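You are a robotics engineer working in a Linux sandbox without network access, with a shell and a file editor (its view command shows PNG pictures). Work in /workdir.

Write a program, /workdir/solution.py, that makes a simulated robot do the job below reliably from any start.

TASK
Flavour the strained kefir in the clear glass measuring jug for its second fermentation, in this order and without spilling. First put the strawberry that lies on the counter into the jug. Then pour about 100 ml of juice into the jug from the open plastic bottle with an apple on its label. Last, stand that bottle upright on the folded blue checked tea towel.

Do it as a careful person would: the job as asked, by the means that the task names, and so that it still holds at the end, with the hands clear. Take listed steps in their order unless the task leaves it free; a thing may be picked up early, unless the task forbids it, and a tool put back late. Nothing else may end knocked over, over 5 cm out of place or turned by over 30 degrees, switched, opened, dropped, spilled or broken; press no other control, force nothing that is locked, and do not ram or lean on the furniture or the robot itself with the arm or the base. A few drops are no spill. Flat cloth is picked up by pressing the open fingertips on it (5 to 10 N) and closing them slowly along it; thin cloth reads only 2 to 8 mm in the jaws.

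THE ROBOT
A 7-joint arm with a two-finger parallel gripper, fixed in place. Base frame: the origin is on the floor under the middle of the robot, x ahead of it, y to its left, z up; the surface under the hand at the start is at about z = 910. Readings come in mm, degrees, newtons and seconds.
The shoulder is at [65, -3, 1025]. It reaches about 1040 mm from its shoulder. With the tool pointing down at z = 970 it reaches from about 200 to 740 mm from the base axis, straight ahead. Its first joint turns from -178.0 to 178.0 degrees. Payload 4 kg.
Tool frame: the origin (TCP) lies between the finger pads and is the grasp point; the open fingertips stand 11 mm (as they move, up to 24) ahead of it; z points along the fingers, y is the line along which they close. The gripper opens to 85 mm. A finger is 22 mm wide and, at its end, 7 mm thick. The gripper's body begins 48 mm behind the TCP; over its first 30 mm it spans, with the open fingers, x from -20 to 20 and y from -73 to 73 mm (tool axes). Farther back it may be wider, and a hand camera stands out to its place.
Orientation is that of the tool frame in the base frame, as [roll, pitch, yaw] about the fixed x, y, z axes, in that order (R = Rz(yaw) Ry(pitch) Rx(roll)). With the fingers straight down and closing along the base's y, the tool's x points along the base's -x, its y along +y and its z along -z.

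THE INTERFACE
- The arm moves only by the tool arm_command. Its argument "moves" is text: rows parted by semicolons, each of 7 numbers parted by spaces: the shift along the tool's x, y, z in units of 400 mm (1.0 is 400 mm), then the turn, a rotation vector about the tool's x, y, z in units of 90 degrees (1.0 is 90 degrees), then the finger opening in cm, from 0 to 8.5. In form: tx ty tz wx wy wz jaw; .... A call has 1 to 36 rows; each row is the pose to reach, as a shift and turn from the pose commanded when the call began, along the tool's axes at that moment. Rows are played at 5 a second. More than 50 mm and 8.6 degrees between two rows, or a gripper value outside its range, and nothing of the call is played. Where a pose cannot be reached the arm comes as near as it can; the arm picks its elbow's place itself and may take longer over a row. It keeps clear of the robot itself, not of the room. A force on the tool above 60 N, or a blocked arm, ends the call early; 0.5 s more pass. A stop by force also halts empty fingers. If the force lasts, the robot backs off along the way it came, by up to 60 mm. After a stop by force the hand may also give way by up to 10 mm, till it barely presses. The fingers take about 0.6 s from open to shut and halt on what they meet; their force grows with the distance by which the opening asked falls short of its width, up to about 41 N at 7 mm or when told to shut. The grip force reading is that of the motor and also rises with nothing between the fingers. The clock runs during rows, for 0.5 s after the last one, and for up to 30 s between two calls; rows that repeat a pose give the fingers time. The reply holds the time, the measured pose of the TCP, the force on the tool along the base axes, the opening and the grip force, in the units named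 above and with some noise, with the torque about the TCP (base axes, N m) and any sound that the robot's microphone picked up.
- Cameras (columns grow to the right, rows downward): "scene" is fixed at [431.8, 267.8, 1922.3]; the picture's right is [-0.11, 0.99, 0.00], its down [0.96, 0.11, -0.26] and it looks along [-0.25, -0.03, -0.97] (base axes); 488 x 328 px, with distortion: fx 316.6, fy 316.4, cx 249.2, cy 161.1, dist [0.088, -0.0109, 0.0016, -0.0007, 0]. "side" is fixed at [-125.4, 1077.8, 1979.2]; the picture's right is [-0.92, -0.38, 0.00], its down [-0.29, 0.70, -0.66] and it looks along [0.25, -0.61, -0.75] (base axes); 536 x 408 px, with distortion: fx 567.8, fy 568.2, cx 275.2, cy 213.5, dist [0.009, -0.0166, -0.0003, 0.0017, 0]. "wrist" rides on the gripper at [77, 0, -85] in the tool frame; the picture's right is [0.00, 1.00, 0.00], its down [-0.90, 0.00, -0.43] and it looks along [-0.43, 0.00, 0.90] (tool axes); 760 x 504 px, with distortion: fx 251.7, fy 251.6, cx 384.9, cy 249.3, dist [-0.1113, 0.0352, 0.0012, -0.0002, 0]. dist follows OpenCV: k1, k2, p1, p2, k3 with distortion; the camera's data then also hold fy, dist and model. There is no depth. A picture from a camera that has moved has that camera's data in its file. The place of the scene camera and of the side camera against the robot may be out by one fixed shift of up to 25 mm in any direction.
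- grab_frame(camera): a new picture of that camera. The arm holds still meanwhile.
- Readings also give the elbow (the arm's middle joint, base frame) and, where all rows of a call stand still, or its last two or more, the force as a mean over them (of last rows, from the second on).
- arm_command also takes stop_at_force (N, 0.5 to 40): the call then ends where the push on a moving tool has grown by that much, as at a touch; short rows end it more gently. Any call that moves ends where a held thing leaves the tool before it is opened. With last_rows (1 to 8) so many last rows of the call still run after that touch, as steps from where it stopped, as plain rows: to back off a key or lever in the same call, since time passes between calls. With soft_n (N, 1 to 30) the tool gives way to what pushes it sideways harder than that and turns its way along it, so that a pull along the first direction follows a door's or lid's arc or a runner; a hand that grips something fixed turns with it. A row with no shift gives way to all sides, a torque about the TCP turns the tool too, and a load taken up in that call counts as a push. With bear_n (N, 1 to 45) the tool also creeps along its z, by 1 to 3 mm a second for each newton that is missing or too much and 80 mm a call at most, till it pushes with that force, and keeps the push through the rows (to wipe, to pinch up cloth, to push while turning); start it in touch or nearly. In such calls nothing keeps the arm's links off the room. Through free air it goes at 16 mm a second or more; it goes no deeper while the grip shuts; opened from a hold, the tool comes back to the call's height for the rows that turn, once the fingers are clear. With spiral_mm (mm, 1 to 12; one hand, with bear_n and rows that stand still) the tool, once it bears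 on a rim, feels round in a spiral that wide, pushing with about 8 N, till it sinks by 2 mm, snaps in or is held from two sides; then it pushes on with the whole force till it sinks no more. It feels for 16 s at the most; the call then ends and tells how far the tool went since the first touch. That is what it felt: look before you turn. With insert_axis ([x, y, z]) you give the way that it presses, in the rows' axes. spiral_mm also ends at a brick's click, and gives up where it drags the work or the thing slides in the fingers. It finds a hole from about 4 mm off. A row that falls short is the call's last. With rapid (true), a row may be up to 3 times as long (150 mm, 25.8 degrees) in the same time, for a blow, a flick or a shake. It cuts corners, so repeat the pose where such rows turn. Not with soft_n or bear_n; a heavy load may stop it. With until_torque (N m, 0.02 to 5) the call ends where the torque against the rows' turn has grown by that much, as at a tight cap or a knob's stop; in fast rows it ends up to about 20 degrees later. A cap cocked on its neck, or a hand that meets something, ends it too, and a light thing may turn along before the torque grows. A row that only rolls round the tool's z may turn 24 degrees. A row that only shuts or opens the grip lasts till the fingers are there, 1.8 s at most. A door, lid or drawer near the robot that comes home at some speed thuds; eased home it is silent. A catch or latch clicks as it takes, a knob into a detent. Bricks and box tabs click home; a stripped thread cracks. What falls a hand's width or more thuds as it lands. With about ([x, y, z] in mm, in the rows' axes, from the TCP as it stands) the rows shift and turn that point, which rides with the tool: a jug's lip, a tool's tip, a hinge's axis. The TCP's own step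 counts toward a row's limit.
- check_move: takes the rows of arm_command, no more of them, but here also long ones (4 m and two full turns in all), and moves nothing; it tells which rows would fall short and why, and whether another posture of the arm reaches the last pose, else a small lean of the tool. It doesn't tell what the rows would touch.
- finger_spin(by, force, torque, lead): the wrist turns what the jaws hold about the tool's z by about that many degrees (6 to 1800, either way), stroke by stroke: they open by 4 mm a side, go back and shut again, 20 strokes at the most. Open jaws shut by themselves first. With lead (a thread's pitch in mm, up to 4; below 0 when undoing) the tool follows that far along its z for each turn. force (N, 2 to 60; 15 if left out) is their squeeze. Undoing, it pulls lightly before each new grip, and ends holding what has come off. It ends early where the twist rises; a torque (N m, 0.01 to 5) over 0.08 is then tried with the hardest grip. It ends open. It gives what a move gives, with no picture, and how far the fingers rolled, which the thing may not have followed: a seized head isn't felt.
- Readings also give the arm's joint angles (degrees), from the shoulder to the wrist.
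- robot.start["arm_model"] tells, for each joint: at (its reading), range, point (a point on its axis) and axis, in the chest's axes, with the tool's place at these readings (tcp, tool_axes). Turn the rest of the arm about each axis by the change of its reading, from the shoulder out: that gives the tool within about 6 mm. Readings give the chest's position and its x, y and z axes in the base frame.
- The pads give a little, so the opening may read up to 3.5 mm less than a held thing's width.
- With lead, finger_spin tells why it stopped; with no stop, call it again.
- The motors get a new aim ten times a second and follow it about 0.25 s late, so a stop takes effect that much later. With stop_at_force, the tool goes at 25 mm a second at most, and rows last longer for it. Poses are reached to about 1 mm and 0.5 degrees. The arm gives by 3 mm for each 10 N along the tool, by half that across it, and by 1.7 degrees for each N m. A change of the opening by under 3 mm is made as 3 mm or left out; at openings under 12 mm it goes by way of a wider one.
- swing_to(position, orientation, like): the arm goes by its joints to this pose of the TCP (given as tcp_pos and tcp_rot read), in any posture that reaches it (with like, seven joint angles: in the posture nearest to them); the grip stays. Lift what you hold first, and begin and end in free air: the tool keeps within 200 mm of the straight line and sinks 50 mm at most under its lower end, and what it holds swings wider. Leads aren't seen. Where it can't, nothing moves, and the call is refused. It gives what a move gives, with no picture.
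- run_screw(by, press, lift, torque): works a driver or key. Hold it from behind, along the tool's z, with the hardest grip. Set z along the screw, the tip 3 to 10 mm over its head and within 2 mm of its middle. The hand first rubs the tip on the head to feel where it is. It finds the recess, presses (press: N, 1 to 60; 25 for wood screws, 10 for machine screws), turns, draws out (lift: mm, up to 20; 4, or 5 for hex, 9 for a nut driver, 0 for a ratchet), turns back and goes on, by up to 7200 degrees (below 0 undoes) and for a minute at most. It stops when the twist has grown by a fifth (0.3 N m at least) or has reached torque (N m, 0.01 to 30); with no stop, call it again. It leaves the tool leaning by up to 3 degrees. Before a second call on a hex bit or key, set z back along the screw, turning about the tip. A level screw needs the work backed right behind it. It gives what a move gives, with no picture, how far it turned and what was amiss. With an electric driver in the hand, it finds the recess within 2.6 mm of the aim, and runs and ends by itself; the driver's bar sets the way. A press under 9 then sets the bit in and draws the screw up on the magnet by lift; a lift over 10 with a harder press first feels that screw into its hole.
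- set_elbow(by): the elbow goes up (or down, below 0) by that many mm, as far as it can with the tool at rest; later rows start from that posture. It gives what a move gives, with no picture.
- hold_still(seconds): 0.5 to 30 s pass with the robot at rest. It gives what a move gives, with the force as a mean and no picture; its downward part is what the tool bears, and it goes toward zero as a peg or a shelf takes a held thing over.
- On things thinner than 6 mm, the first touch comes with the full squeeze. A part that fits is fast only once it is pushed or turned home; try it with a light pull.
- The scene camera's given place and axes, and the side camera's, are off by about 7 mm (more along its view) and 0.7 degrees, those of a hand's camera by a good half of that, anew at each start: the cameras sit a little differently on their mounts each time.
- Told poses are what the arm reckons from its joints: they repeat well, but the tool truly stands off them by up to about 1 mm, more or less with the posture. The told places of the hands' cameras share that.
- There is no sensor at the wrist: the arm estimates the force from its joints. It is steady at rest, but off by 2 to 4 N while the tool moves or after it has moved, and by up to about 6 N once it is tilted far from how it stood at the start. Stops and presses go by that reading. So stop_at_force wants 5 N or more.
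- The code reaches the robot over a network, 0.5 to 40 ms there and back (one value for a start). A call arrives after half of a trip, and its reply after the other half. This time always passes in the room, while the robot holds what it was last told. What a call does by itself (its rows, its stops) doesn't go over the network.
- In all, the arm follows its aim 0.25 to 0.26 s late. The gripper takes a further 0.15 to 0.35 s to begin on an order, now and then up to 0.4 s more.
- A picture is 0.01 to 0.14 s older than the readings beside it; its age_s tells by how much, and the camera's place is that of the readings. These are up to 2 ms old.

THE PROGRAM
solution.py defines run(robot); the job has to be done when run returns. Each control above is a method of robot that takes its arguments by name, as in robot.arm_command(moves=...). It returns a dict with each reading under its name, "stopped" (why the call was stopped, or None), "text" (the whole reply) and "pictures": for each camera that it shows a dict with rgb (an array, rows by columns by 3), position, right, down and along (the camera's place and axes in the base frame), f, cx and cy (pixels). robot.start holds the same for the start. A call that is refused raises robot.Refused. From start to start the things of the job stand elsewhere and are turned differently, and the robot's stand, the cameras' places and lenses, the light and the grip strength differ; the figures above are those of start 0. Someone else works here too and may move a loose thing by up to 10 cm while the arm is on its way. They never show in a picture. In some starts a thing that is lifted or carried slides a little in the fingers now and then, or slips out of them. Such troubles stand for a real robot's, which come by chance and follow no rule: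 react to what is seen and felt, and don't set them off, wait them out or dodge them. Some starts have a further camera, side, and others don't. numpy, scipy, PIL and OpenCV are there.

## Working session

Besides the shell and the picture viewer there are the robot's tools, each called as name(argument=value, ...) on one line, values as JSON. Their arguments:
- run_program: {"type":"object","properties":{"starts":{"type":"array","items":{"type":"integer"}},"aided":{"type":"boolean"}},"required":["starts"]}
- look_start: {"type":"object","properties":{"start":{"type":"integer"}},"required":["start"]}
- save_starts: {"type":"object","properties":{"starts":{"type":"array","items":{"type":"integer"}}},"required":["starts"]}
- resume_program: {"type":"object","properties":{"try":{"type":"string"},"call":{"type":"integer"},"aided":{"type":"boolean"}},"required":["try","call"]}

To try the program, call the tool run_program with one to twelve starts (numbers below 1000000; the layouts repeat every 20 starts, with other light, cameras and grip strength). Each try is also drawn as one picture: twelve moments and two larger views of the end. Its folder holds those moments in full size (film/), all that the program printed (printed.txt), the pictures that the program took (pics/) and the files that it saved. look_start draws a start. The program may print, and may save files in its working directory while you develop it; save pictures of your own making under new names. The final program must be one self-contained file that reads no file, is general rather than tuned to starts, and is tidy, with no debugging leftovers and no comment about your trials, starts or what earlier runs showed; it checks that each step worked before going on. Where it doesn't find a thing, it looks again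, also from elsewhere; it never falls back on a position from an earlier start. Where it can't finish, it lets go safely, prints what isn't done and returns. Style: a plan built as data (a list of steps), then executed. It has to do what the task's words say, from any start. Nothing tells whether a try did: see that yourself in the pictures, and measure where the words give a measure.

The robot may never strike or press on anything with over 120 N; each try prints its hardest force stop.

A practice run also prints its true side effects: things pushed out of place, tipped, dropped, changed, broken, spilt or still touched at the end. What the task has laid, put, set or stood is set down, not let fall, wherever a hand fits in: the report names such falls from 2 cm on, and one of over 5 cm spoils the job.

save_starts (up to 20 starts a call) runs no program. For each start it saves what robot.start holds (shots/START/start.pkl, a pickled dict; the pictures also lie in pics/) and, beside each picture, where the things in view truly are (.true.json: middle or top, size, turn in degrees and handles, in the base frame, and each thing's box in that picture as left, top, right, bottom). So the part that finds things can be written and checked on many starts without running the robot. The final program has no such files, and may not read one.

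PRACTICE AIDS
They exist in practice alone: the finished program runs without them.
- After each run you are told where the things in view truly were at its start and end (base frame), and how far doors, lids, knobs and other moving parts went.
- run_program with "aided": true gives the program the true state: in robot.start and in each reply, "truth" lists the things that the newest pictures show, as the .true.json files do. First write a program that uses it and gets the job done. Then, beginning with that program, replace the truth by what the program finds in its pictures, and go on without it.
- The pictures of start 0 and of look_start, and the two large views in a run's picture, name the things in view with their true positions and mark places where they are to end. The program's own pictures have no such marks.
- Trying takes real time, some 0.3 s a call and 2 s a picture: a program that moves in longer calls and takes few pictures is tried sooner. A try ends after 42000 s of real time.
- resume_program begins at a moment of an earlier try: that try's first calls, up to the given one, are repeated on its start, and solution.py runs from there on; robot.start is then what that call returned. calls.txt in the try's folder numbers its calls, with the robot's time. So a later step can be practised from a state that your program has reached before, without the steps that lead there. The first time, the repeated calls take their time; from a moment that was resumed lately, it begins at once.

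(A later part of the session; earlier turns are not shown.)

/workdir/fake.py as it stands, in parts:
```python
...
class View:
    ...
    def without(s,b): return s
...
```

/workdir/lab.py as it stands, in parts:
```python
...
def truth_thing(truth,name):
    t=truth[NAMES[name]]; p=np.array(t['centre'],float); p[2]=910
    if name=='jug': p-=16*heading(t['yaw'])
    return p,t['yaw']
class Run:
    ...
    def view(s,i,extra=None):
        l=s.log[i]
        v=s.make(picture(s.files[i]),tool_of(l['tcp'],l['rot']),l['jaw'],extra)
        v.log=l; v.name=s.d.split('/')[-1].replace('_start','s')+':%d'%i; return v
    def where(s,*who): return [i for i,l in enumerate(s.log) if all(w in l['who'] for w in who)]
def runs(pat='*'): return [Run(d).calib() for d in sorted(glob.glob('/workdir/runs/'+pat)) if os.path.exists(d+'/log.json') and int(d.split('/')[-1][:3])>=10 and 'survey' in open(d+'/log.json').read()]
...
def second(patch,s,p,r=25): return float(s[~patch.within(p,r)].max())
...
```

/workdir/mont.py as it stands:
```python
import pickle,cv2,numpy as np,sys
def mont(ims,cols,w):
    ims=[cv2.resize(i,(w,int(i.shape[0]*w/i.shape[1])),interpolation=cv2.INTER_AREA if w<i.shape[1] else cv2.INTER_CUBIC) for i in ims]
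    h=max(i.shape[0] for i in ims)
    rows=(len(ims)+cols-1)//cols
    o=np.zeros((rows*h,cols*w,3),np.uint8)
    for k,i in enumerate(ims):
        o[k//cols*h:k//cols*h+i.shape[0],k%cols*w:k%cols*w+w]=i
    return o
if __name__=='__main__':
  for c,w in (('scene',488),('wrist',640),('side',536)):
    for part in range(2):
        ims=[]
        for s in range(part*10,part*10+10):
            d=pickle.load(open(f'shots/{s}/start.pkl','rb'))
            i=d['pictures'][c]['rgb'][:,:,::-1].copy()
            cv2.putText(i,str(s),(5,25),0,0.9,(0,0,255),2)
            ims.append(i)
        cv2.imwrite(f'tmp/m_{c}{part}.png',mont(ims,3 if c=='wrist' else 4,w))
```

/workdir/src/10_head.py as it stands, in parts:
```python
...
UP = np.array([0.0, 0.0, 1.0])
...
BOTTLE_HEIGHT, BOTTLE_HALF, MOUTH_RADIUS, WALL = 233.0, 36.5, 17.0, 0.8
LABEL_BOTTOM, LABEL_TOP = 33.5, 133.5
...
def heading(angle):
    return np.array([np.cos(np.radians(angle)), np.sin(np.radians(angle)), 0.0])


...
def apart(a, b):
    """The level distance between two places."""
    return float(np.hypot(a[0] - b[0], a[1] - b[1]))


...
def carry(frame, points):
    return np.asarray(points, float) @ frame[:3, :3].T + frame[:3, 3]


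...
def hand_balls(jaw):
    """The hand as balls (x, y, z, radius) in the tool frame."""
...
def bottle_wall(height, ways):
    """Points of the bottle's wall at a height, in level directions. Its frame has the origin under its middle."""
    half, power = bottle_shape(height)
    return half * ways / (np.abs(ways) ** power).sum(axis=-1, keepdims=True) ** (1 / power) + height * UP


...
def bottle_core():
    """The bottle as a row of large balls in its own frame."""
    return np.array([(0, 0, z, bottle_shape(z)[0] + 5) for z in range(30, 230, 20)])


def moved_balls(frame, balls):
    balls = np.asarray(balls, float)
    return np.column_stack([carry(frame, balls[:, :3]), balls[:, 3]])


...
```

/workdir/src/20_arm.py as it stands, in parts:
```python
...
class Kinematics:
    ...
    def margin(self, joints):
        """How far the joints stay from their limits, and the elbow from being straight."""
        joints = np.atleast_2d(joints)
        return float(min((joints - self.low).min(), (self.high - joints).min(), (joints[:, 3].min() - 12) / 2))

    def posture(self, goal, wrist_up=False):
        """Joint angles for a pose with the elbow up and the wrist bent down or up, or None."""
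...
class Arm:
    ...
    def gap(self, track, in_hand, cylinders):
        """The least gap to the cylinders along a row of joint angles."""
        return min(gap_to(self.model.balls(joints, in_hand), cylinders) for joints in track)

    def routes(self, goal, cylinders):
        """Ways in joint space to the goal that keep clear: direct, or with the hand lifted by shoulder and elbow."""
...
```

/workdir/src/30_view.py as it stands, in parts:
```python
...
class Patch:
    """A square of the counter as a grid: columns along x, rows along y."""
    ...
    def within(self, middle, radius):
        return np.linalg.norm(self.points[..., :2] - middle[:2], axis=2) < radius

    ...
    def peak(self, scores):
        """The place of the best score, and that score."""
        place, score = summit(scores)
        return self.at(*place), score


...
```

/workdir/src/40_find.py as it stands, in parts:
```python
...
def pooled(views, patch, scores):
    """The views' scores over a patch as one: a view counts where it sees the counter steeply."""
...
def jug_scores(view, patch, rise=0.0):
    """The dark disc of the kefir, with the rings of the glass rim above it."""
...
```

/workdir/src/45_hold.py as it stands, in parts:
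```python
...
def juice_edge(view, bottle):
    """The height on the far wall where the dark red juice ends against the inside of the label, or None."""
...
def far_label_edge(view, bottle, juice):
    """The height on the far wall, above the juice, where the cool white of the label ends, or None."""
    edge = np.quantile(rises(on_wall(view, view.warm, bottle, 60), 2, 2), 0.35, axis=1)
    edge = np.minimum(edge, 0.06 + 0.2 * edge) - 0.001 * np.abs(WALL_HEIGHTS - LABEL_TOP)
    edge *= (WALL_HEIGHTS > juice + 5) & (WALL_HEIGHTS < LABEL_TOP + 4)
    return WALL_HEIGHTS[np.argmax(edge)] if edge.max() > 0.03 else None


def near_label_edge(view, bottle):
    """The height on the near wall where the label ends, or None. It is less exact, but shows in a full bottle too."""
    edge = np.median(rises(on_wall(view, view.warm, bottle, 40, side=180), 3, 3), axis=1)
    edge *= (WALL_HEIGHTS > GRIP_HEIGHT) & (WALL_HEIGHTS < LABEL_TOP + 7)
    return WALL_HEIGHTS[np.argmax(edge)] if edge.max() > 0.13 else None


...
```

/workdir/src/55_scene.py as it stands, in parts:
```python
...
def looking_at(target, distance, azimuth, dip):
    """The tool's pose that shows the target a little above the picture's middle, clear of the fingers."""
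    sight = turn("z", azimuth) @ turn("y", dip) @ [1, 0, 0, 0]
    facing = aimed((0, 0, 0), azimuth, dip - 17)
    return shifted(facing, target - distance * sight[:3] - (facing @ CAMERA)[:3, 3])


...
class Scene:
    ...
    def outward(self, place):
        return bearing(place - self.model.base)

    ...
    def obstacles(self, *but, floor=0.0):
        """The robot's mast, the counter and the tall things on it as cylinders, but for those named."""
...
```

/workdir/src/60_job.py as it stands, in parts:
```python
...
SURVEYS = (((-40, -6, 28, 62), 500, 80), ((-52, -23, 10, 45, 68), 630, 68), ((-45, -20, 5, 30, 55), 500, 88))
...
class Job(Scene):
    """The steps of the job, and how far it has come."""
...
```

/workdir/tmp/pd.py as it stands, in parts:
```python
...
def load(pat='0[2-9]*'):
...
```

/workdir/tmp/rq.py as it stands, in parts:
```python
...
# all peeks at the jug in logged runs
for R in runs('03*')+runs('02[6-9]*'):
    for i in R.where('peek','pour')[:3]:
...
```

```bash
cd /workdir; for s in 216 211; do echo == $s; grep -v "^      g t\|hold_ wait/meter\|arm_c meter" runs/037_start$s/printed.txt | grep "Trying\|HOLD\|SEE\|PIC\|GAUGE\|TRUTH\|REFUSED\|Done\|stopped" | sed 's/_run_code//; s/_run_module_as_main//' | cut -c1-130 | awk '/PIC/{printf "\n%s", $0; next} {printf " |%s", $0}' | tr -s ' ' | tail -n +11; echo; done
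```

```text
== 216
33 PIC 9 put_berry | SEE strawberry [504.1, 289.9, 910.1] -158 err [-5.9, -5.1] -11
38 PIC 10 locate take_bottle | SEE jug [507.2, 286.6, 910.1] 0.0 err [-0.3, -0.2] 0.0 | SEE bottle [558.7, 125.0, 910.1] 25 err [-2.3, 0.0] 86
43 PIC 11 approach take_bottle | SEE bottle [560.2, 125.4, 910.1] 25 err [-0.8, 0.4] 86
45 PIC 12 approach take_bottle | SEE bottle [560.0, 124.9, 910.1] 25 err [-1.0, -0.1] 86
47 PIC 13 approach take_bottle | SEE bottle [560.0, 125.0, 910.1] 25 err [-1.0, 0.0] 86
49 PIC 14 approach take_bottle | SEE bottle [559.6, 125.0, 910.1] 25 err [-1.4, -0.0] 86
52 PIC 15 take_bottle | HOLD [-69.1, 0.0, 46.1] level None None err [2.2, -0.4, -7.1] tilt 0 0
55 PIC 16 take_bottle | HOLD [-69.1, 0.0, 46.1] level None None err [1.9, -0.8, -13.4] tilt 0 1
57 PIC 17 peek pour | HOLD [-69.1, 0.0, 46.1] level None None err [2.0, 0.7, -13.4] tilt 46 46 | SEE jug NONE
59 PIC 18 peek pour | HOLD [-69.1, 0.0, 46.1] level None None err [1.8, -0.0, -12.9] tilt 46 46 | SEE jug NONE
61 PIC 19 peek pour | HOLD [-69.1, 0.0, 46.1] level None None err [0.6, 0.8, -13.0] tilt 46 46 | SEE jug NONE |Trying to pour the juice: the jug is no longer where it was.
64 PIC 20 set_down put_back survey | HOLD [-69.1, 0.0, 46.1] level None None err [1.6, -0.2, -16.8] tilt 0 1
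66 PIC 21 lower set_down put_back | HOLD [-69.1, 0.0, 46.1] level None None err [1.5, 0.4, -17.1] tilt 0 1 |67 arm_c lower/set_down/put_back t 114.3 [549.7, 129.9, 1009.3] F [2.8, 1.9, -4.7] w 67.3 31.5 q [33, 26, -17, 122, -88, -66, 37] |68 arm_c lower/set_down/put_back t 115.5 [549.5, 129.8, 1009.0] F [3.6, 2.2, -5.4] w 67.3 30.8 q [33, 26, -17, 122, -88, -66, 37] 
75 PIC 22 survey 
77 PIC 23 survey 
79 PIC 24 survey 
81 PIC 25 survey |REFUSED swing_to ['travel', 'travel', 'survey'] it found no way there; nothing moved
84 PIC 26 survey | SEE jug [507.7, 286.4, 910.1] 0.0 err [0.2, -0.5] 0.0
87 PIC 27 locate take_bottle | SEE jug [506.3, 286.1, 910.1] 0.0 err [-1.2, -0.8] 0.0 | SEE bottle [559.3, 123.9, 910.1] -19 err [-2.7, -0.1] 94
92 PIC 28 approach take_bottle | SEE bottle [561.4, 124.5, 910.1] -19 err [-0.6, 0.5] 94
94 PIC 29 approach take_bottle | SEE bottle [561.2, 124.1, 910.1] -25 err [-0.8, 0.1] 88
96 PIC 30 approach take_bottle | SEE bottle [561.6, 124.6, 910.1] -25 err [-0.4, 0.6] 88
98 PIC 31 approach take_bottle | SEE bottle [560.6, 125.6, 910.1] -25 err [-1.4, 1.6] 88 | TRUTH apple juice bottle [562.0, 124.0, 1026.0] -> [560.0, 126.0, 1027.0] -112.0 0
101 PIC 32 take_bottle | HOLD [-86.4, -0.3, 17.5] level None None err [0.2, 0.7, 0.2] tilt 0 0 |Trying to pick up the bottle: the bottle has slipped out of the fingers. | TRUTH apple juice bottle [561.0, 126.0, 1033.0] -> [559.0, 127.0, 1026.0] -113.0 0
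110 PIC 33 locate take_bottle | SEE jug [506.5, 286.0, 910.1] 0.0 err [-0.9, -0.9] 0.0 | SEE bottle [557.1, 126.4, 910.1] -19 err [-1.9, -0.6] 94
115 PIC 34 approach take_bottle | SEE bottle [559.2, 127.2, 910.1] -22 err [0.2, 0.2] 91
117 PIC 35 approach take_bottle | SEE bottle [559.1, 126.5, 910.1] -24 err [0.1, -0.5] 89
119 PIC 36 approach take_bottle | SEE bottle [557.3, 128.8, 910.1] -24 err [-1.7, 1.8] 89
121 PIC 37 approach take_bottle | SEE bottle [559.0, 127.1, 910.1] -24 err [-0.0, 0.1] 89
124 PIC 38 take_bottle | HOLD [-82.1, -0.0, 33.5] level None None err [-0.1, 0.1, 0.7] tilt 0 0
127 PIC 39 take_bottle | HOLD [-82.3, -0.0, 33.5] level None None err [0.7, -0.5, -0.2] tilt 0 0
129 PIC 40 peek pour | HOLD [-82.3, -0.0, 33.5] level None None err [0.6, 0.2, -0.0] tilt 46 46 | SEE jug [508.4, 287.7, 910.1] 0.0 err [0.9, 0.8] 0.0 | TRUTH strawberry [510.0, 295.0, 948.0] -> [510.0, 296.0, 945.0] -147.0 47 | TRUTH strawberry [510.0, 296.0, 945.0] -> [524.0, 305.0, 949.0] -156.0 39 | GAUGE 100.6 first 676 tilt 78.9 Stance(azimuth=62.64736382555311, side=1)
161 PIC 41 pour | HOLD [-82.3, -0.0, 33.5] level 126.0 567 err [0.7, 0.0, -0.5] tilt 0 0
163 PIC 42 peek stand_bottle | HOLD [-82.3, -0.0, 33.5] level 126.0 567 err [-0.7, 0.9, -11.9] tilt 46 46 | SEE towel [232.8, 358.5, 910.1] 57 err [0.8, -0.5] 89
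165 PIC 43 set_down stand_bottle | HOLD [-94.5, -0.1, 37.4] level 126.2 568 err [-1.6, -0.5, 1.3] tilt 0 1
167 PIC 44 lower set_down stand_bottle | HOLD [-93.7, -0.1, 37.2] level 125.0 562 err [-1.3, 0.1, 0.5] tilt 0 1 |168 arm_c lower/set_down/stand_bottle t 272.7 [236.3, 353.7, 1027.2] F [-1.5, 1.8, -6.8] w 67.3 31.3 q [1, 31, -22, 121, 117, -72,
172 PIC 45 stand_bottle | SEE bottle [231.5, 360.0, 927.1] 124 err [-0.5, -0.0] -177 | SEE towel [231.7, 359.3, 910.1] 57 err [-0.3, 0.3] 89 |Done: the strawberry is in the jug, about 101 ml of juice are poured, and the bottle stands on the towel.
== 211
33 PIC 9 put_berry | SEE strawberry [549.5, -65.1, 910.1] 9 err [-8.5, -2.1] -9
38 PIC 10 locate take_bottle | SEE jug NONE | SEE bottle [503.0, -324.7, 910.1] -10 err [-3.0, 0.3] -179
43 PIC 11 approach take_bottle | SEE bottle [503.1, -326.6, 910.1] -10 err [-2.9, -1.6] -179
45 PIC 12 approach take_bottle | SEE bottle [502.1, -326.2, 910.1] -11 err [-3.9, -1.2] 180
47 PIC 13 approach take_bottle | SEE bottle [501.9, -326.3, 910.1] -12 err [-4.1, -1.3] 179
49 PIC 14 approach take_bottle | SEE bottle [502.3, -326.1, 910.1] -12 err [-3.7, -1.1] 179
52 PIC 15 take_bottle | HOLD [-74.6, 0.2, 48.9] level None None err [3.7, 0.4, -0.6] tilt 0 0
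55 PIC 16 take_bottle | HOLD [-74.6, 0.2, 48.9] level None None err [4.0, -0.0, -0.0] tilt 0 0
57 PIC 17 peek pour | HOLD [-74.6, 0.2, 48.9] level None None err [2.9, 0.7, -7.1] tilt 46 46 | SEE jug NONE
59 PIC 18 peek pour | HOLD [-74.6, 0.2, 48.9] level None None err [3.0, 0.1, -10.0] tilt 46 46 | SEE jug NONE
61 PIC 19 peek pour | HOLD [-74.6, 0.2, 48.9] level None None err [3.5, -0.5, -9.6] tilt 46 45 | SEE jug NONE |Trying to pour the juice: the jug is no longer where it was.
64 PIC 20 set_down put_back survey | HOLD [-74.6, 0.2, 48.9] level None None err [2.3, -0.9, -17.3] tilt 0 1
66 PIC 21 lower set_down put_back | HOLD [-74.6, 0.2, 48.9] level None None err [2.5, -0.8, -16.8] tilt 0 1 |67 arm_c lower/set_down/put_back t 121.3 [500.1, -314.9, 1016.1] F [1.1, -2.2, -3.6] w 66.4 26.8 q [-19, 28, -16, 116, -88, -64, 4 |68 arm_c lower/set_down/put_back t 122.5 [500.1, -315.0, 1016.0] F [2.5, -2.0, -4.2] w 66.4 27.1 q [-18, 28, -16, 116, -88, -64, 4
75 PIC 22 survey 
77 PIC 23 survey 
79 PIC 24 survey 
81 PIC 25 survey 
83 PIC 26 survey | SEE jug [568.6, -58.2, 910.1] 0.0 err [-3.4, 1.9] 0.0
87 PIC 27 locate take_bottle | SEE jug NONE | SEE bottle [500.3, -328.1, 910.1] 15 err [-3.7, -0.1] -85
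92 PIC 28 approach take_bottle | SEE bottle [500.2, -330.0, 910.1] 8 err [-3.8, -2.0] -92
94 PIC 29 approach take_bottle | SEE bottle [499.2, -330.3, 910.1] 13 err [-4.8, -2.3] -87
96 PIC 30 approach take_bottle | SEE bottle [495.0, -333.4, 910.1] 13 err [-9.0, -5.4] -87
98 PIC 31 approach take_bottle | SEE bottle [501.6, -328.5, 910.1] 13 err [-2.4, -0.5] -87
101 PIC 32 take_bottle | HOLD [-87.9, 0.0, 16.8] level None None err [2.4, 0.1, 0.9] tilt 0 0
104 PIC 33 take_bottle | HOLD [-88.6, 0.0, 16.9] level None None err [3.2, 0.2, 1.2] tilt 0 0
106 PIC 34 peek pour | HOLD [-89.1, 0.0, 17.0] level None None err [3.5, -0.1, 1.2] tilt 46 46 | SEE jug [567.7, -63.7, 910.1] 0.0 err [-4.3, -3.6] 0.0 | TRUTH strawberry [558.0, -63.0, 946.0] -> [555.0, -60.0, 946.0] 34.0 58 | TRUTH strawberry [555.0, -61.0, 946.0] -> [548.0, -67.0, 949.0] 7.0 43 | TRUTH strawberry [548.0, -67.0, 949.0] -> [548.0, -62.0, 949.0] 27.0 51 | GAUGE 98.3 first 683 tilt 78.6 Stance(azimuth=23.469736795503877, side=1)
138 PIC 35 pour | HOLD [-88.1, 0.0, 16.9] level None None err [2.9, 0.5, 0.5] tilt 0 0
140 PIC 36 peek stand_bottle | HOLD [-89.8, 0.0, 17.2] level None None err [2.3, -0.3, -0.8] tilt 46 46 | SEE towel [450.8, 328.7, 910.1] 0 err [-3.2, -2.3] 0
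142 PIC 37 set_down stand_bottle | HOLD [-98.2, 0.0, 18.6] level 127.2 573 err [2.4, -0.2, 0.9] tilt 0 1
144 PIC 38 lower set_down stand_bottle | HOLD [-98.0, 0.0, 18.6] level 127.0 572 err [2.0, 0.1, 0.5] tilt 0 1 |145 arm_c lower/set_down/stand_bottle t 242.4 [450.0, 327.4, 1031.0] F [-3.6, 3.3, -1.0] w 66.4 26.2 q [-20, 38, -33, 126, 83, -56
149 PIC 39 stand_bottle | SEE bottle [449.8, 330.0, 927.1] 80 err [-1.2, -2.0] -87 | SEE towel [453.4, 328.6, 910.1] 0 err [-0.6, -2.4] 0 |Done: the strawberry is in the jug, about 98 ml of juice are poured, and the bottle stands on the towel.
```

```bash
cd /workdir && cat > tmp/r2.py <<'EOF'
import sys; sys.path.insert(0,'/workdir')
from lab import *
for d in sorted(glob.glob('/workdir/shots/*/start.pkl'),key=lambda f:int(f.split('/')[-2])):
    st=pickle.load(open(d,'rb'))
    class R: start=st
    job=Job(R); azs,rad,dip=SURVEYS[0]
    az=azs[0] if job.outward(job.arm.aim[:3,3])<20 else azs[-1]
    q=job.model.posture(looking_at(job.model.base+rad*heading(az)+910*UP,500,az,dip))
    rs=[next(job.arm.routes(q,c),None) for c in (job.obstacles(floor=BOTTLE_HEIGHT),job.obstacles())]
    print(d.split('/')[-2].rjust(3),np.array(st['tcp_pos']),np.array(st['joint angles']).round(),'margin %.0f'%job.model.margin(job.arm.joints),[r and len(r) for r in rs],'gap %.0f'%job.arm.gap([job.arm.joints],hand_balls(85),job.obstacles(floor=BOTTLE_HEIGHT)),np.array(st['chest position'])[2])
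EOF
python3 tmp/r2.py
```

```text
  0 [ 243.1  287.6 1216.9] [ 60.   5.   3.  70.  -0. 105. 123.] margin 12 [1, 1] gap 63 1024.8
  1 [ 406.6  183.3 1217.3] [ 12.  14. -22.  60.   6. 107. 147.] margin 10 [1, 1] gap 63 1024.8
  2 [ 373.4   43.2 1217. ] [113. -18.  78.  75.  18. 108. 151.] margin 9 [1, 1] gap 63 1024.8
  3 [ 375.3   26.2 1217.4] [109. -17.  78.  75.  18. 108. 154.] margin 9 [1, 1] gap 63 1024.9
  4 [ 375.6   29.9 1239. ] [117. -22.  75.  70.  24. 114. 147.] margin 3 [1, 1] gap 85 1024.8
  5 [ 333.9  315.9 1217.2] [ 50.  16.   1.  55.  -0. 108. 131.] margin 9 [1, 1] gap 63 1024.7
  6 [ 340.9  159.3 1250.1] [ 28.   4.  -1.  64.   0. 112. 151.] margin 6 [1, 1] gap 96 1024.9
  7 [ 358.7  116.4 1217.7] [ 15.   2.  -6.  73.   0. 105. 159.] margin 12 [1, 1] gap 63 1024.9
  8 [ 167.8 -336.8 1247.1] [ -55.    8.   22.   61.   -3.  112. -104.] margin 5 [1, 1] gap 93 1024.6
  9 [ 377.   259.5 1217.3] [ 38.  15.  -1.  57.   0. 108. 141.] margin 9 [1, 1] gap 64 1024.9
 10 [ 108.9  360.2 1217.1] [ 83.   8.   2.  66.  -0. 106.  98.] margin 11 [1, 1] gap 28 1024.8
 11 [ 272.  -260.3 1217.1] [ -29.    4.   25.   71.   -2.  105. -127.] margin 12 [1, 1] gap 63 1024.9
 12 [ 289.5  240.2 1275. ] [ 47.   7.   1.  56.  -0. 117. 134.] margin 0 [1, 1] gap 95 1024.9
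 13 [ 304.1  221.4 1217.1] [ 46.   3.   4.  72.  -0. 105. 138.] margin 12 [1, 1] gap 63 1024.7
 14 [ 169.9  336.3 1217.2] [ 75.   7.   5.  68.  -1. 105. 109.] margin 12 [1, 1] gap 55 1024.9
 15 [ 414.9  198.9 1216.7] [ 18.  16. -18.  57.   5. 108. 147.] margin 9 [1, 1] gap 62 1024.8
 16 [ 185.2  327.7 1217.3] [ 71.   6.   3.  68.  -0. 106. 112.] margin 12 [1, 1] gap 62 1024.9
 17 [ 369.4   75.4 1217.2] [ 13.   2.  -0.  73.   0. 105. 166.] margin 9 [1, 1] gap 63 1024.6
 18 [ 156.7  341.8 1251.2] [ 74.   9.   0.  59.   0. 112. 106.] margin 5 [1, 1] gap 52 1024.7
 19 [ 207.8  313.6 1217.4] [ 68.   6.   4.  69.  -0. 105. 116.] margin 12 [1, 1] gap 63 1024.9
211 [ 322.6  192.9 1277.3] [ 36.   6.  -0.  56.   0. 117. 144.] margin -0 [1, 1] gap 104 1024.7
216 [ 376.2   -7.3 1217. ] [107. -22.  74.  75.  22. 110. 154.] margin 7 [1, 1] gap 63 1024.7
300 [ 367.1   81.7 1217.2] [120. -17.  79.  75.  18. 108. 144.] margin 9 [1, 1] gap 63 1024.9
301 [ 329.6  181.  1279.2] [ 32.   6.  -2.  56.   0. 117. 146.] margin -0 [1, 1] gap 107 1024.7
302 [ 344.3 -152.3 1216.7] [  -3.    2.   27.   73.   -1.  105. -150.] margin 12 [1, 1] gap 63 1024.9
303 [ 364.3  -95.4 1217. ] [   9.    2.   28.   74.   -1.  105. -161.] margin 12 [1, 1] gap 63 1024.6
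304 [ 376.2  -17.8 1217.3] [106. -23.  73.  75.  24. 110. 154.] margin 7 [1, 1] gap 63 1024.8
305 [ 376.3   16.3 1217.3] [110. -20.  76.  75.  21. 109. 152.] margin 8 [1, 1] gap 63 1024.9
306 [ 376.5  -12.2 1216.9] [107. -22.  74.  75.  23. 110. 154.] margin 7 [1, 1] gap 63 1024.9
307 [ 343.5  153.6 1268.2] [ 22.   5.  -8.  60.   1. 115. 151.] margin 2 [1, 1] gap 111 1024.7
308 [ 244.3 -286.9 1217.7] [ -37.    5.   24.   70.   -2.  105. -120.] margin 12 [1, 1] gap 63 1024.8
309 [ 354.9  125.7 1243.8] [ 17.   4.  -6.  66.   0. 110. 157.] margin 7 [1, 1] gap 89 1024.8
310 [ 113.4  358.8 1250.4] [ 83.  10.   2.  58.  -0. 112.  99.] margin 4 [1, 1] gap 30 1024.6
311 [ 274.3 -258.1 1217.4] [ -28.    4.   25.   71.   -2.  105. -127.] margin 12 [1, 1] gap 63 1024.8
312 [ 360.6  106.5 1217.2] [ 16.   2.  -4.  73.   0. 105. 160.] margin 12 [1, 1] gap 63 1024.9
313 [ 190.4  324.  1217. ] [ 70.   6.   3.  68.  -0. 106. 113.] margin 12 [1, 1] gap 63 1024.9
314 [ 358.9  287.7 1217.3] [ 44.  16.  -0.  56.   0. 108. 136.] margin 9 [1, 1] gap 64 1024.9
315 [ 341.2  308.9 1217.1] [ 48.  16.   1.  55.  -0. 108. 133.] margin 9 [1, 1] gap 63 1024.8
316 [ 208.1  313.5 1217. ] [ 68.   6.   4.  69.  -0. 105. 116.] margin 12 [1, 1] gap 63 1024.8
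317 [ 388.4  246.5 1217. ] [ 35.  15.  -2.  57.   1. 108. 143.] margin 9 [1, 1] gap 63 1025.0
318 [ 376.8    0.7 1216.9] [110. -23.  73.  75.  24. 110. 151.] margin 7 [1, 1] gap 63 1024.8
319 [ 312.7  337.  1217.3] [ 55.  17.   3.  55.  -1. 108. 128.] margin 8 [1, 1] gap 63 1024.7
```

```bash
cd /workdir && cat > tmp/rs.py <<'EOF'
import sys; sys.path.insert(0,'/workdir')
from lab import *
def mask_old(v,B): return v.without(moved_balls(B,bottle_core()))
def core2(top,extra): return np.array([(0,0,z,np.linalg.norm(bottle_wall(z,heading(45))[:2])+extra) for z in range(30,top+1,20)])
V={'old':bottle_core(),'t210':core2(210,-2),'t170':core2(170,-2),'t150':core2(150,-2),'t130':core2(130,0)}
ims=[]
for R in runs('037*')+runs('034*')+runs('030*')+runs('028*'):
    for i in R.where('peek','pour')[:3]:
        v=R.view(i); H=np.array(v.log['held']); jug=truth_thing(v.log['truth'],'jug')[0]; out=[]
        if R.d.split('/')[-1]=='030_start35': continue
        for k,c in V.items():
            w=v.without(moved_balls(v.tool@H,c)); patch=Patch(jug,200,1.5,910); patch.wanted=patch.within(jug,130)
            s=pooled([w],patch,lambda a,b: jug_scores(a,b,15/6.9)); p,sc=patch.peak(s)
            out.append('%s %.2f/%.2f e%3.0f'%(k,sc,second(patch,s,p),apart(p,jug)))
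            if '037' in R.d and i==17 and k in('old','t150'): im=v.rgb[:,:,::-1].copy(); im[w.free==0]//=2; ims.append(im)
        print(v.name.ljust(11),'pitch %2.0f'%np.degrees(np.arcsin(abs(H[2,2]))),' | '.join(out))
cv2.imwrite('/workdir/tmp/a.png',np.vstack([np.hstack(ims[:2]),np.hstack(ims[2:])]))
EOF
python3 tmp/rs.py
```

```text
037s211:17  pitch 26 old 0.77/0.33 e  5 | t210 1.22/0.43 e  3 | t170 1.22/0.43 e  3 | t150 1.22/0.43 e  3 | t130 1.28/0.47 e  4
037s211:18  pitch 26 old 0.19/0.13 e 97 | t210 0.27/0.26 e115 | t170 0.27/0.26 e115 | t150 0.37/0.27 e 27 | t130 0.98/0.50 e  4
037s211:19  pitch 26 old 0.11/0.04 e126 | t210 0.18/0.16 e 84 | t170 0.18/0.16 e 84 | t150 0.26/0.20 e 32 | t130 0.94/0.44 e  3
037s216:17  pitch 26 old 0.53/0.37 e  3 | t210 1.22/0.44 e  2 | t170 1.22/0.44 e  2 | t150 1.22/0.44 e  2 | t130 1.32/0.45 e  2
037s216:18  pitch 26 old 0.19/0.15 e118 | t210 0.24/0.23 e 32 | t170 0.24/0.23 e 32 | t150 0.31/0.26 e 34 | t130 0.93/0.46 e  1
037s216:19  pitch 26 old 0.13/0.11 e120 | t210 0.31/0.19 e 27 | t170 0.31/0.19 e 27 | t150 0.31/0.19 e 22 | t130 0.87/0.39 e  3
034s104:17  pitch 26 old 1.36/0.49 e  1 | t210 1.40/0.42 e  1 | t170 1.40/0.42 e  1 | t150 1.40/0.42 e  1 | t130 1.39/0.44 e  1
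034s108:17  pitch 10 old 1.22/0.38 e  1 | t210 1.21/0.38 e  1 | t170 1.21/0.38 e  1 | t150 1.21/0.38 e  1 | t130 1.20/0.38 e  1
034s11:17   pitch 26 old 1.36/0.47 e  2 | t210 1.42/0.52 e  2 | t170 1.42/0.52 e  2 | t150 1.42/0.52 e  2 | t130 1.38/0.51 e  2
034s28:17   pitch 10 old 1.07/0.50 e  4 | t210 1.11/0.44 e  4 | t170 1.11/0.44 e  4 | t150 1.11/0.44 e  4 | t130 1.08/0.48 e  4
030s22:25   pitch 10 old 0.86/0.45 e  1 | t210 0.99/0.44 e  1 | t170 0.99/0.44 e  1 | t150 0.99/0.44 e  1 | t130 1.06/0.40 e  0
030s22:26   pitch 10 old 0.95/0.45 e  3 | t210 1.02/0.42 e  1 | t170 1.02/0.42 e  1 | t150 1.02/0.42 e  1 | t130 0.99/0.44 e  2
030s41:29   pitch 18 old 1.03/0.57 e  2 | t210 1.03/0.57 e  2 | t170 1.03/0.57 e  2 | t150 1.03/0.57 e  2 | t130 1.03/0.57 e  2
030s41:30   pitch 18 old 1.04/0.47 e  1 | t210 1.10/0.57 e  1 | t170 1.10/0.57 e  1 | t150 1.10/0.57 e  1 | t130 1.15/0.44 e  1
030s76:27   pitch 26 old 1.24/0.54 e  1 | t210 1.24/0.54 e  1 | t170 1.24/0.54 e  1 | t150 1.24/0.54 e  1 | t130 1.24/0.54 e  1
030s76:28   pitch 26 old 1.36/0.52 e  1 | t210 1.40/0.52 e  1 | t170 1.40/0.52 e  1 | t150 1.40/0.52 e  1 | t130 1.43/0.45 e  1
028s13:16   pitch 10 old 1.10/0.47 e  2 | t210 1.13/0.50 e  2 | t170 1.13/0.50 e  2 | t150 1.13/0.50 e  2 | t130 1.11/0.48 e  2
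028s31:16   pitch 26 old 1.47/0.53 e  4 | t210 1.51/0.51 e  4 | t170 1.51/0.51 e  4 | t150 1.51/0.51 e  4 | t130 1.52/0.52 e  4
028s33:16   pitch 10 old 1.03/0.58 e 13 | t210 1.05/0.55 e 13 | t170 1.05/0.55 e 13 | t150 1.05/0.55 e 13 | t130 1.04/0.53 e 13
028s36:16   pitch 26 old 1.00/0.43 e  2 | t210 1.26/0.51 e  2 | t170 1.26/0.51 e  2 | t150 1.26/0.52 e  2 | t130 1.34/0.53 e  2
028s37:16   pitch 10 old 1.06/0.50 e  3 | t210 1.13/0.46 e  3 | t170 1.13/0.46 e  3 | t150 1.13/0.46 e  3 | t130 1.09/0.43 e  3
028s56:16   pitch 26 old 1.36/0.51 e  1 | t210 1.40/0.46 e  1 | t170 1.40/0.46 e  1 | t150 1.40/0.46 e  1 | t130 1.40/0.49 e  1
```

View /workdir/tmp/a.png

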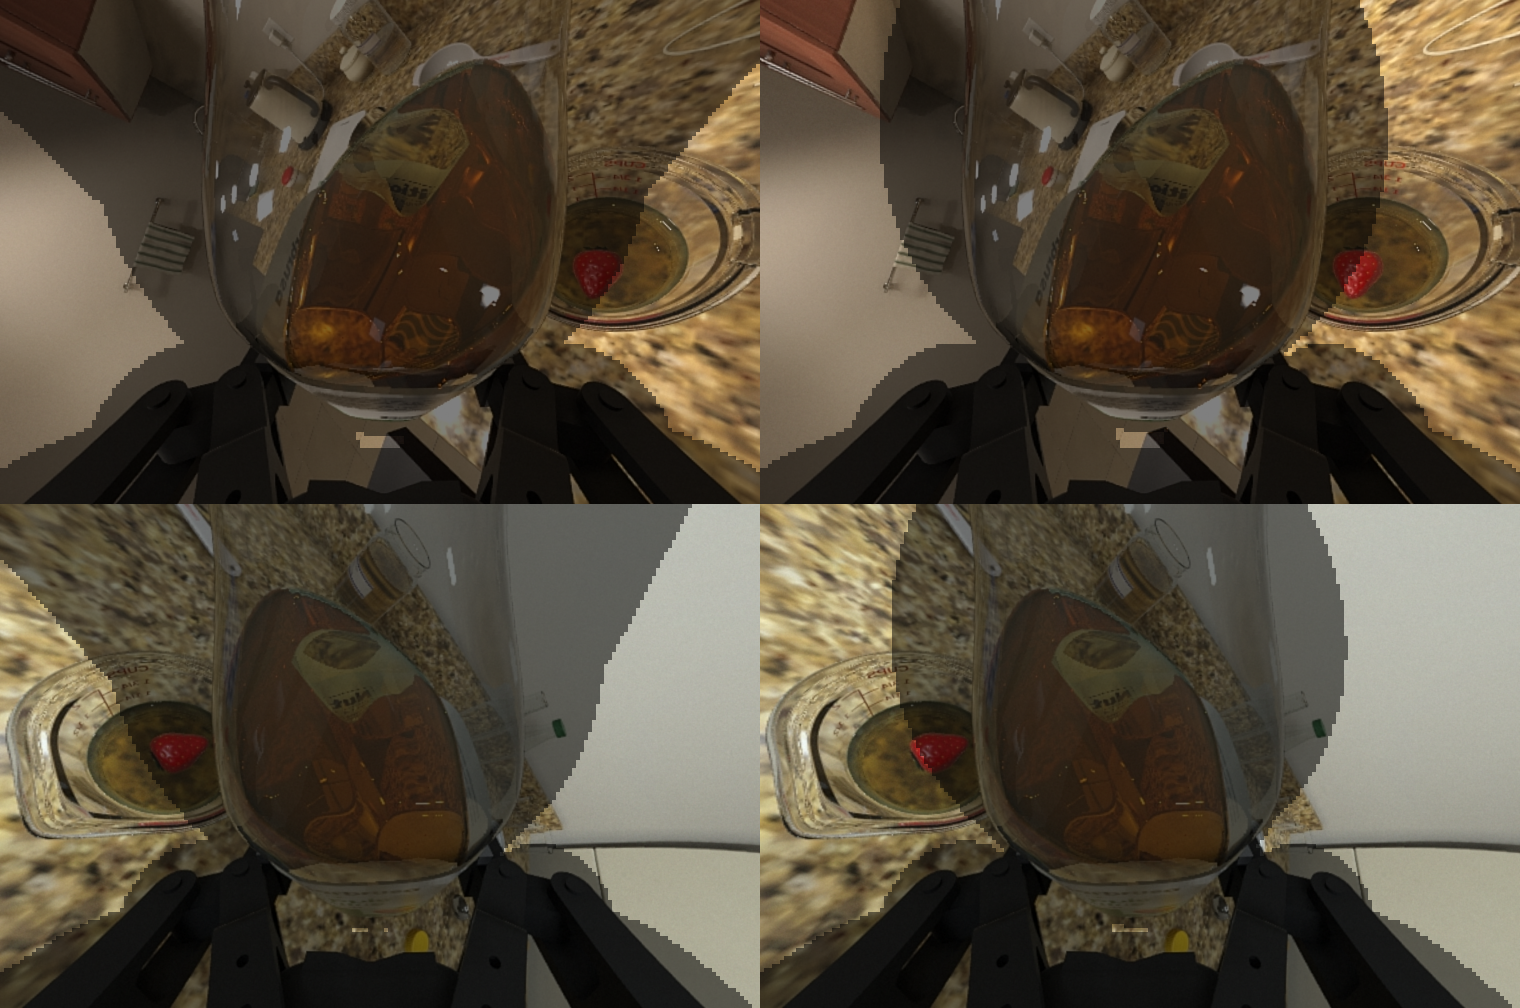

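```bash
cd /workdir && cat > tmp/rt.py <<'EOF'
import sys; sys.path.insert(0,'/workdir')
from lab import *
f=lambda x:'  -  ' if not x else '%5.1f'%x
for R in runs('03[0247]*')+runs('02[6-9]*'):
    out=[]; pitch=None
    for i,l in enumerate(R.log):
        if not l['held'] or l['poured']>0 or 'apple juice bottle' not in l['now']: continue
        v=R.view(i); B=v.tool@np.array(l['held'])
        if B[2,2]<0.99: continue
        dz=(carry(np.linalg.inv(B),l['truth']['apple juice bottle']['centre'])-116.5*UP)[2]
        p=round(np.degrees(np.arcsin(abs(l['held'][2][2]))))
        j=juice_edge(v,B); far=j and far_label_edge(v,B,j); near=near_label_edge(v,B)
        out.append('p%d g%3.0f J%s F%s N%s'%(p,np.linalg.inv(l['held'])[2,3]-dz,f(j and j-dz),f(far and far-dz-LABEL_TOP+1e-6),f(near and near-dz-LABEL_TOP+1e-6)))
    print(R.d.split('/')[-1].replace('_start','s').ljust(8),' | '.join(out[:5]))
EOF
python3 tmp/rt.py
```

```text
030s22   p10 g 88 J  -   F  -   N  0.3 | p10 g 88 J  -   F  -   N  0.1
030s35   p18 g 89 J  -   F  -   N  1.8 | p18 g 89 J  -   F  -   N  1.0 | p18 g 88 J130.9 F  -   N  0.4 | p18 g 89 J  -   F  -   N  0.3 | p10 g 88 J  -   F  -   N -1.4
030s41   p18 g 88 J  -   F  -   N  2.1 | p18 g 89 J  -   F  -   N  0.4
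030s76   p26 g 89 J  -   F  -   N  5.3 | p26 g 92 J141.2 F  -   N  2.2
032s102  p10 g 88 J110.0 F -0.5 N  0.0 | p10 g 88 J109.8 F -1.0 N -0.7 | p10 g 89 J110.2 F  0.7 N -0.1
032s109  p18 g 88 J119.2 F -0.3 N  1.7 | p18 g 94 J119.9 F  0.4 N -0.6
032s21   p18 g 89 J122.8 F -0.4 N -1.2 | p18 g 94 J123.0 F  0.2 N -0.5
034s104  p26 g 88 J121.5 F -0.3 N  2.2 | p26 g 88 J121.5 F -0.0 N  1.0
034s108  p10 g 88 J113.0 F -0.0 N -1.3 | p10 g 89 J112.8 F  0.6 N -1.4
034s11   p26 g 90 J143.4 F  -   N  -   | p26 g 90 J144.0 F  -   N  0.2
034s28   p10 g 88 J  -   F  -   N  1.0 | p10 g 89 J  -   F  -   N  1.1
037s211  p26 g 89 J  -   F  -   N  -   | p26 g 89 J142.8 F  -   N  -   | p26 g106 J147.6 F  -   N  -   | p26 g105 J147.8 F  -   N  -   | p10 g 89 J  -   F  -   N -3.7
037s216  p26 g 89 J149.1 F  -   N  0.8 | p26 g 96 J147.2 F  -   N 14.9 | p26 g 99 J147.0 F  -   N  -   | p26 g 99 J148.1 F  -   N  -   | p10 g 88 J  -   F  -   N -2.2
026s10   p10 g 89 J117.3 F -0.4 N -0.7 | p10 g 93 J115.1 F -0.7 N -0.9
026s12   p10 g 88 J135.9 F  -   N  1.6 | p10 g 88 J136.0 F  -   N  2.0
026s13   
026s14   p10 g 88 J113.9 F  0.2 N -0.1 | p10 g 88 J113.9 F  0.9 N -0.1
026s15   p26 g 89 J136.6 F  -   N  2.8 | p26 g 90 J134.4 F  -   N  3.2
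026s17   p10 g 89 J115.0 F  0.0 N -1.0 | p10 g 89 J115.4 F  0.9 N -1.1
026s18   p10 g 88 J123.0 F  0.3 N  0.0 | p10 g 89 J124.3 F  0.6 N  0.6
026s19   p10 g 88 J  -   F  -   N  0.9 | p10 g 88 J  -   F  -   N  0.7
026s28   
026s29   p26 g 88 J128.8 F  0.5 N  -   | p26 g 88 J129.1 F  0.9 N -3.1
027s13   p10 g 88 J  -   F  -   N -1.0 | p10 g 99 J130.0 F  8.0 N -2.5
027s20   p10 g 88 J111.6 F -0.9 N -1.4 | p10 g 89 J112.3 F -0.7 N -0.7
027s21   p26 g 89 J122.3 F -0.2 N  2.8 | p26 g135 J122.4 F  0.4 N  -   | p26 g136 J122.8 F  0.5 N  -   | p26 g135 J122.3 F  0.0 N  -   | p10 g 88 J122.1 F  -   N -1.4
027s28   p10 g 88 J  -   F  -   N  0.5 | p10 g 89 J  -   F  -   N  1.6
027s36   
027s47   p18 g 89 J109.0 F -1.3 N -0.5 | p18 g106 J108.9 F -0.1 N -3.8
027s58   p10 g 88 J127.0 F -0.3 N -1.0 | p10 g 89 J126.9 F  0.4 N -0.6
027s65   p18 g 88 J115.6 F -0.1 N  0.4 | p18 g 88 J116.1 F  0.3 N -0.2
028s13   p10 g 88 J  -   F  -   N -0.5 | p10 g 89 J  -   F  -   N  0.9
028s31   p26 g 88 J  -   F  -   N  -   | p26 g 89 J139.3 F  -   N  2.1
028s33   p10 g 88 J  -   F  -   N -1.2 | p10 g 88 J  -   F  -   N -1.7
028s36   p26 g 89 J133.6 F  -   N  -   | p26 g 89 J131.7 F  -   N  -  
028s37   p10 g 88 J121.6 F -1.1 N -0.9 | p10 g 94 J121.5 F -0.0 N -1.3
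028s56   p26 g 89 J111.4 F  1.9 N  0.2 | p26 g 88 J111.4 F  1.9 N -2.9
029s22   
029s24   
029s26   p10 g 88 J  -   F  -   N -0.6 | p10 g 88 J  -   F  -   N -0.1
029s27   p18 g 88 J  -   F  -   N  0.6 | p18 g 89 J128.3 F  -   N  1.8
```

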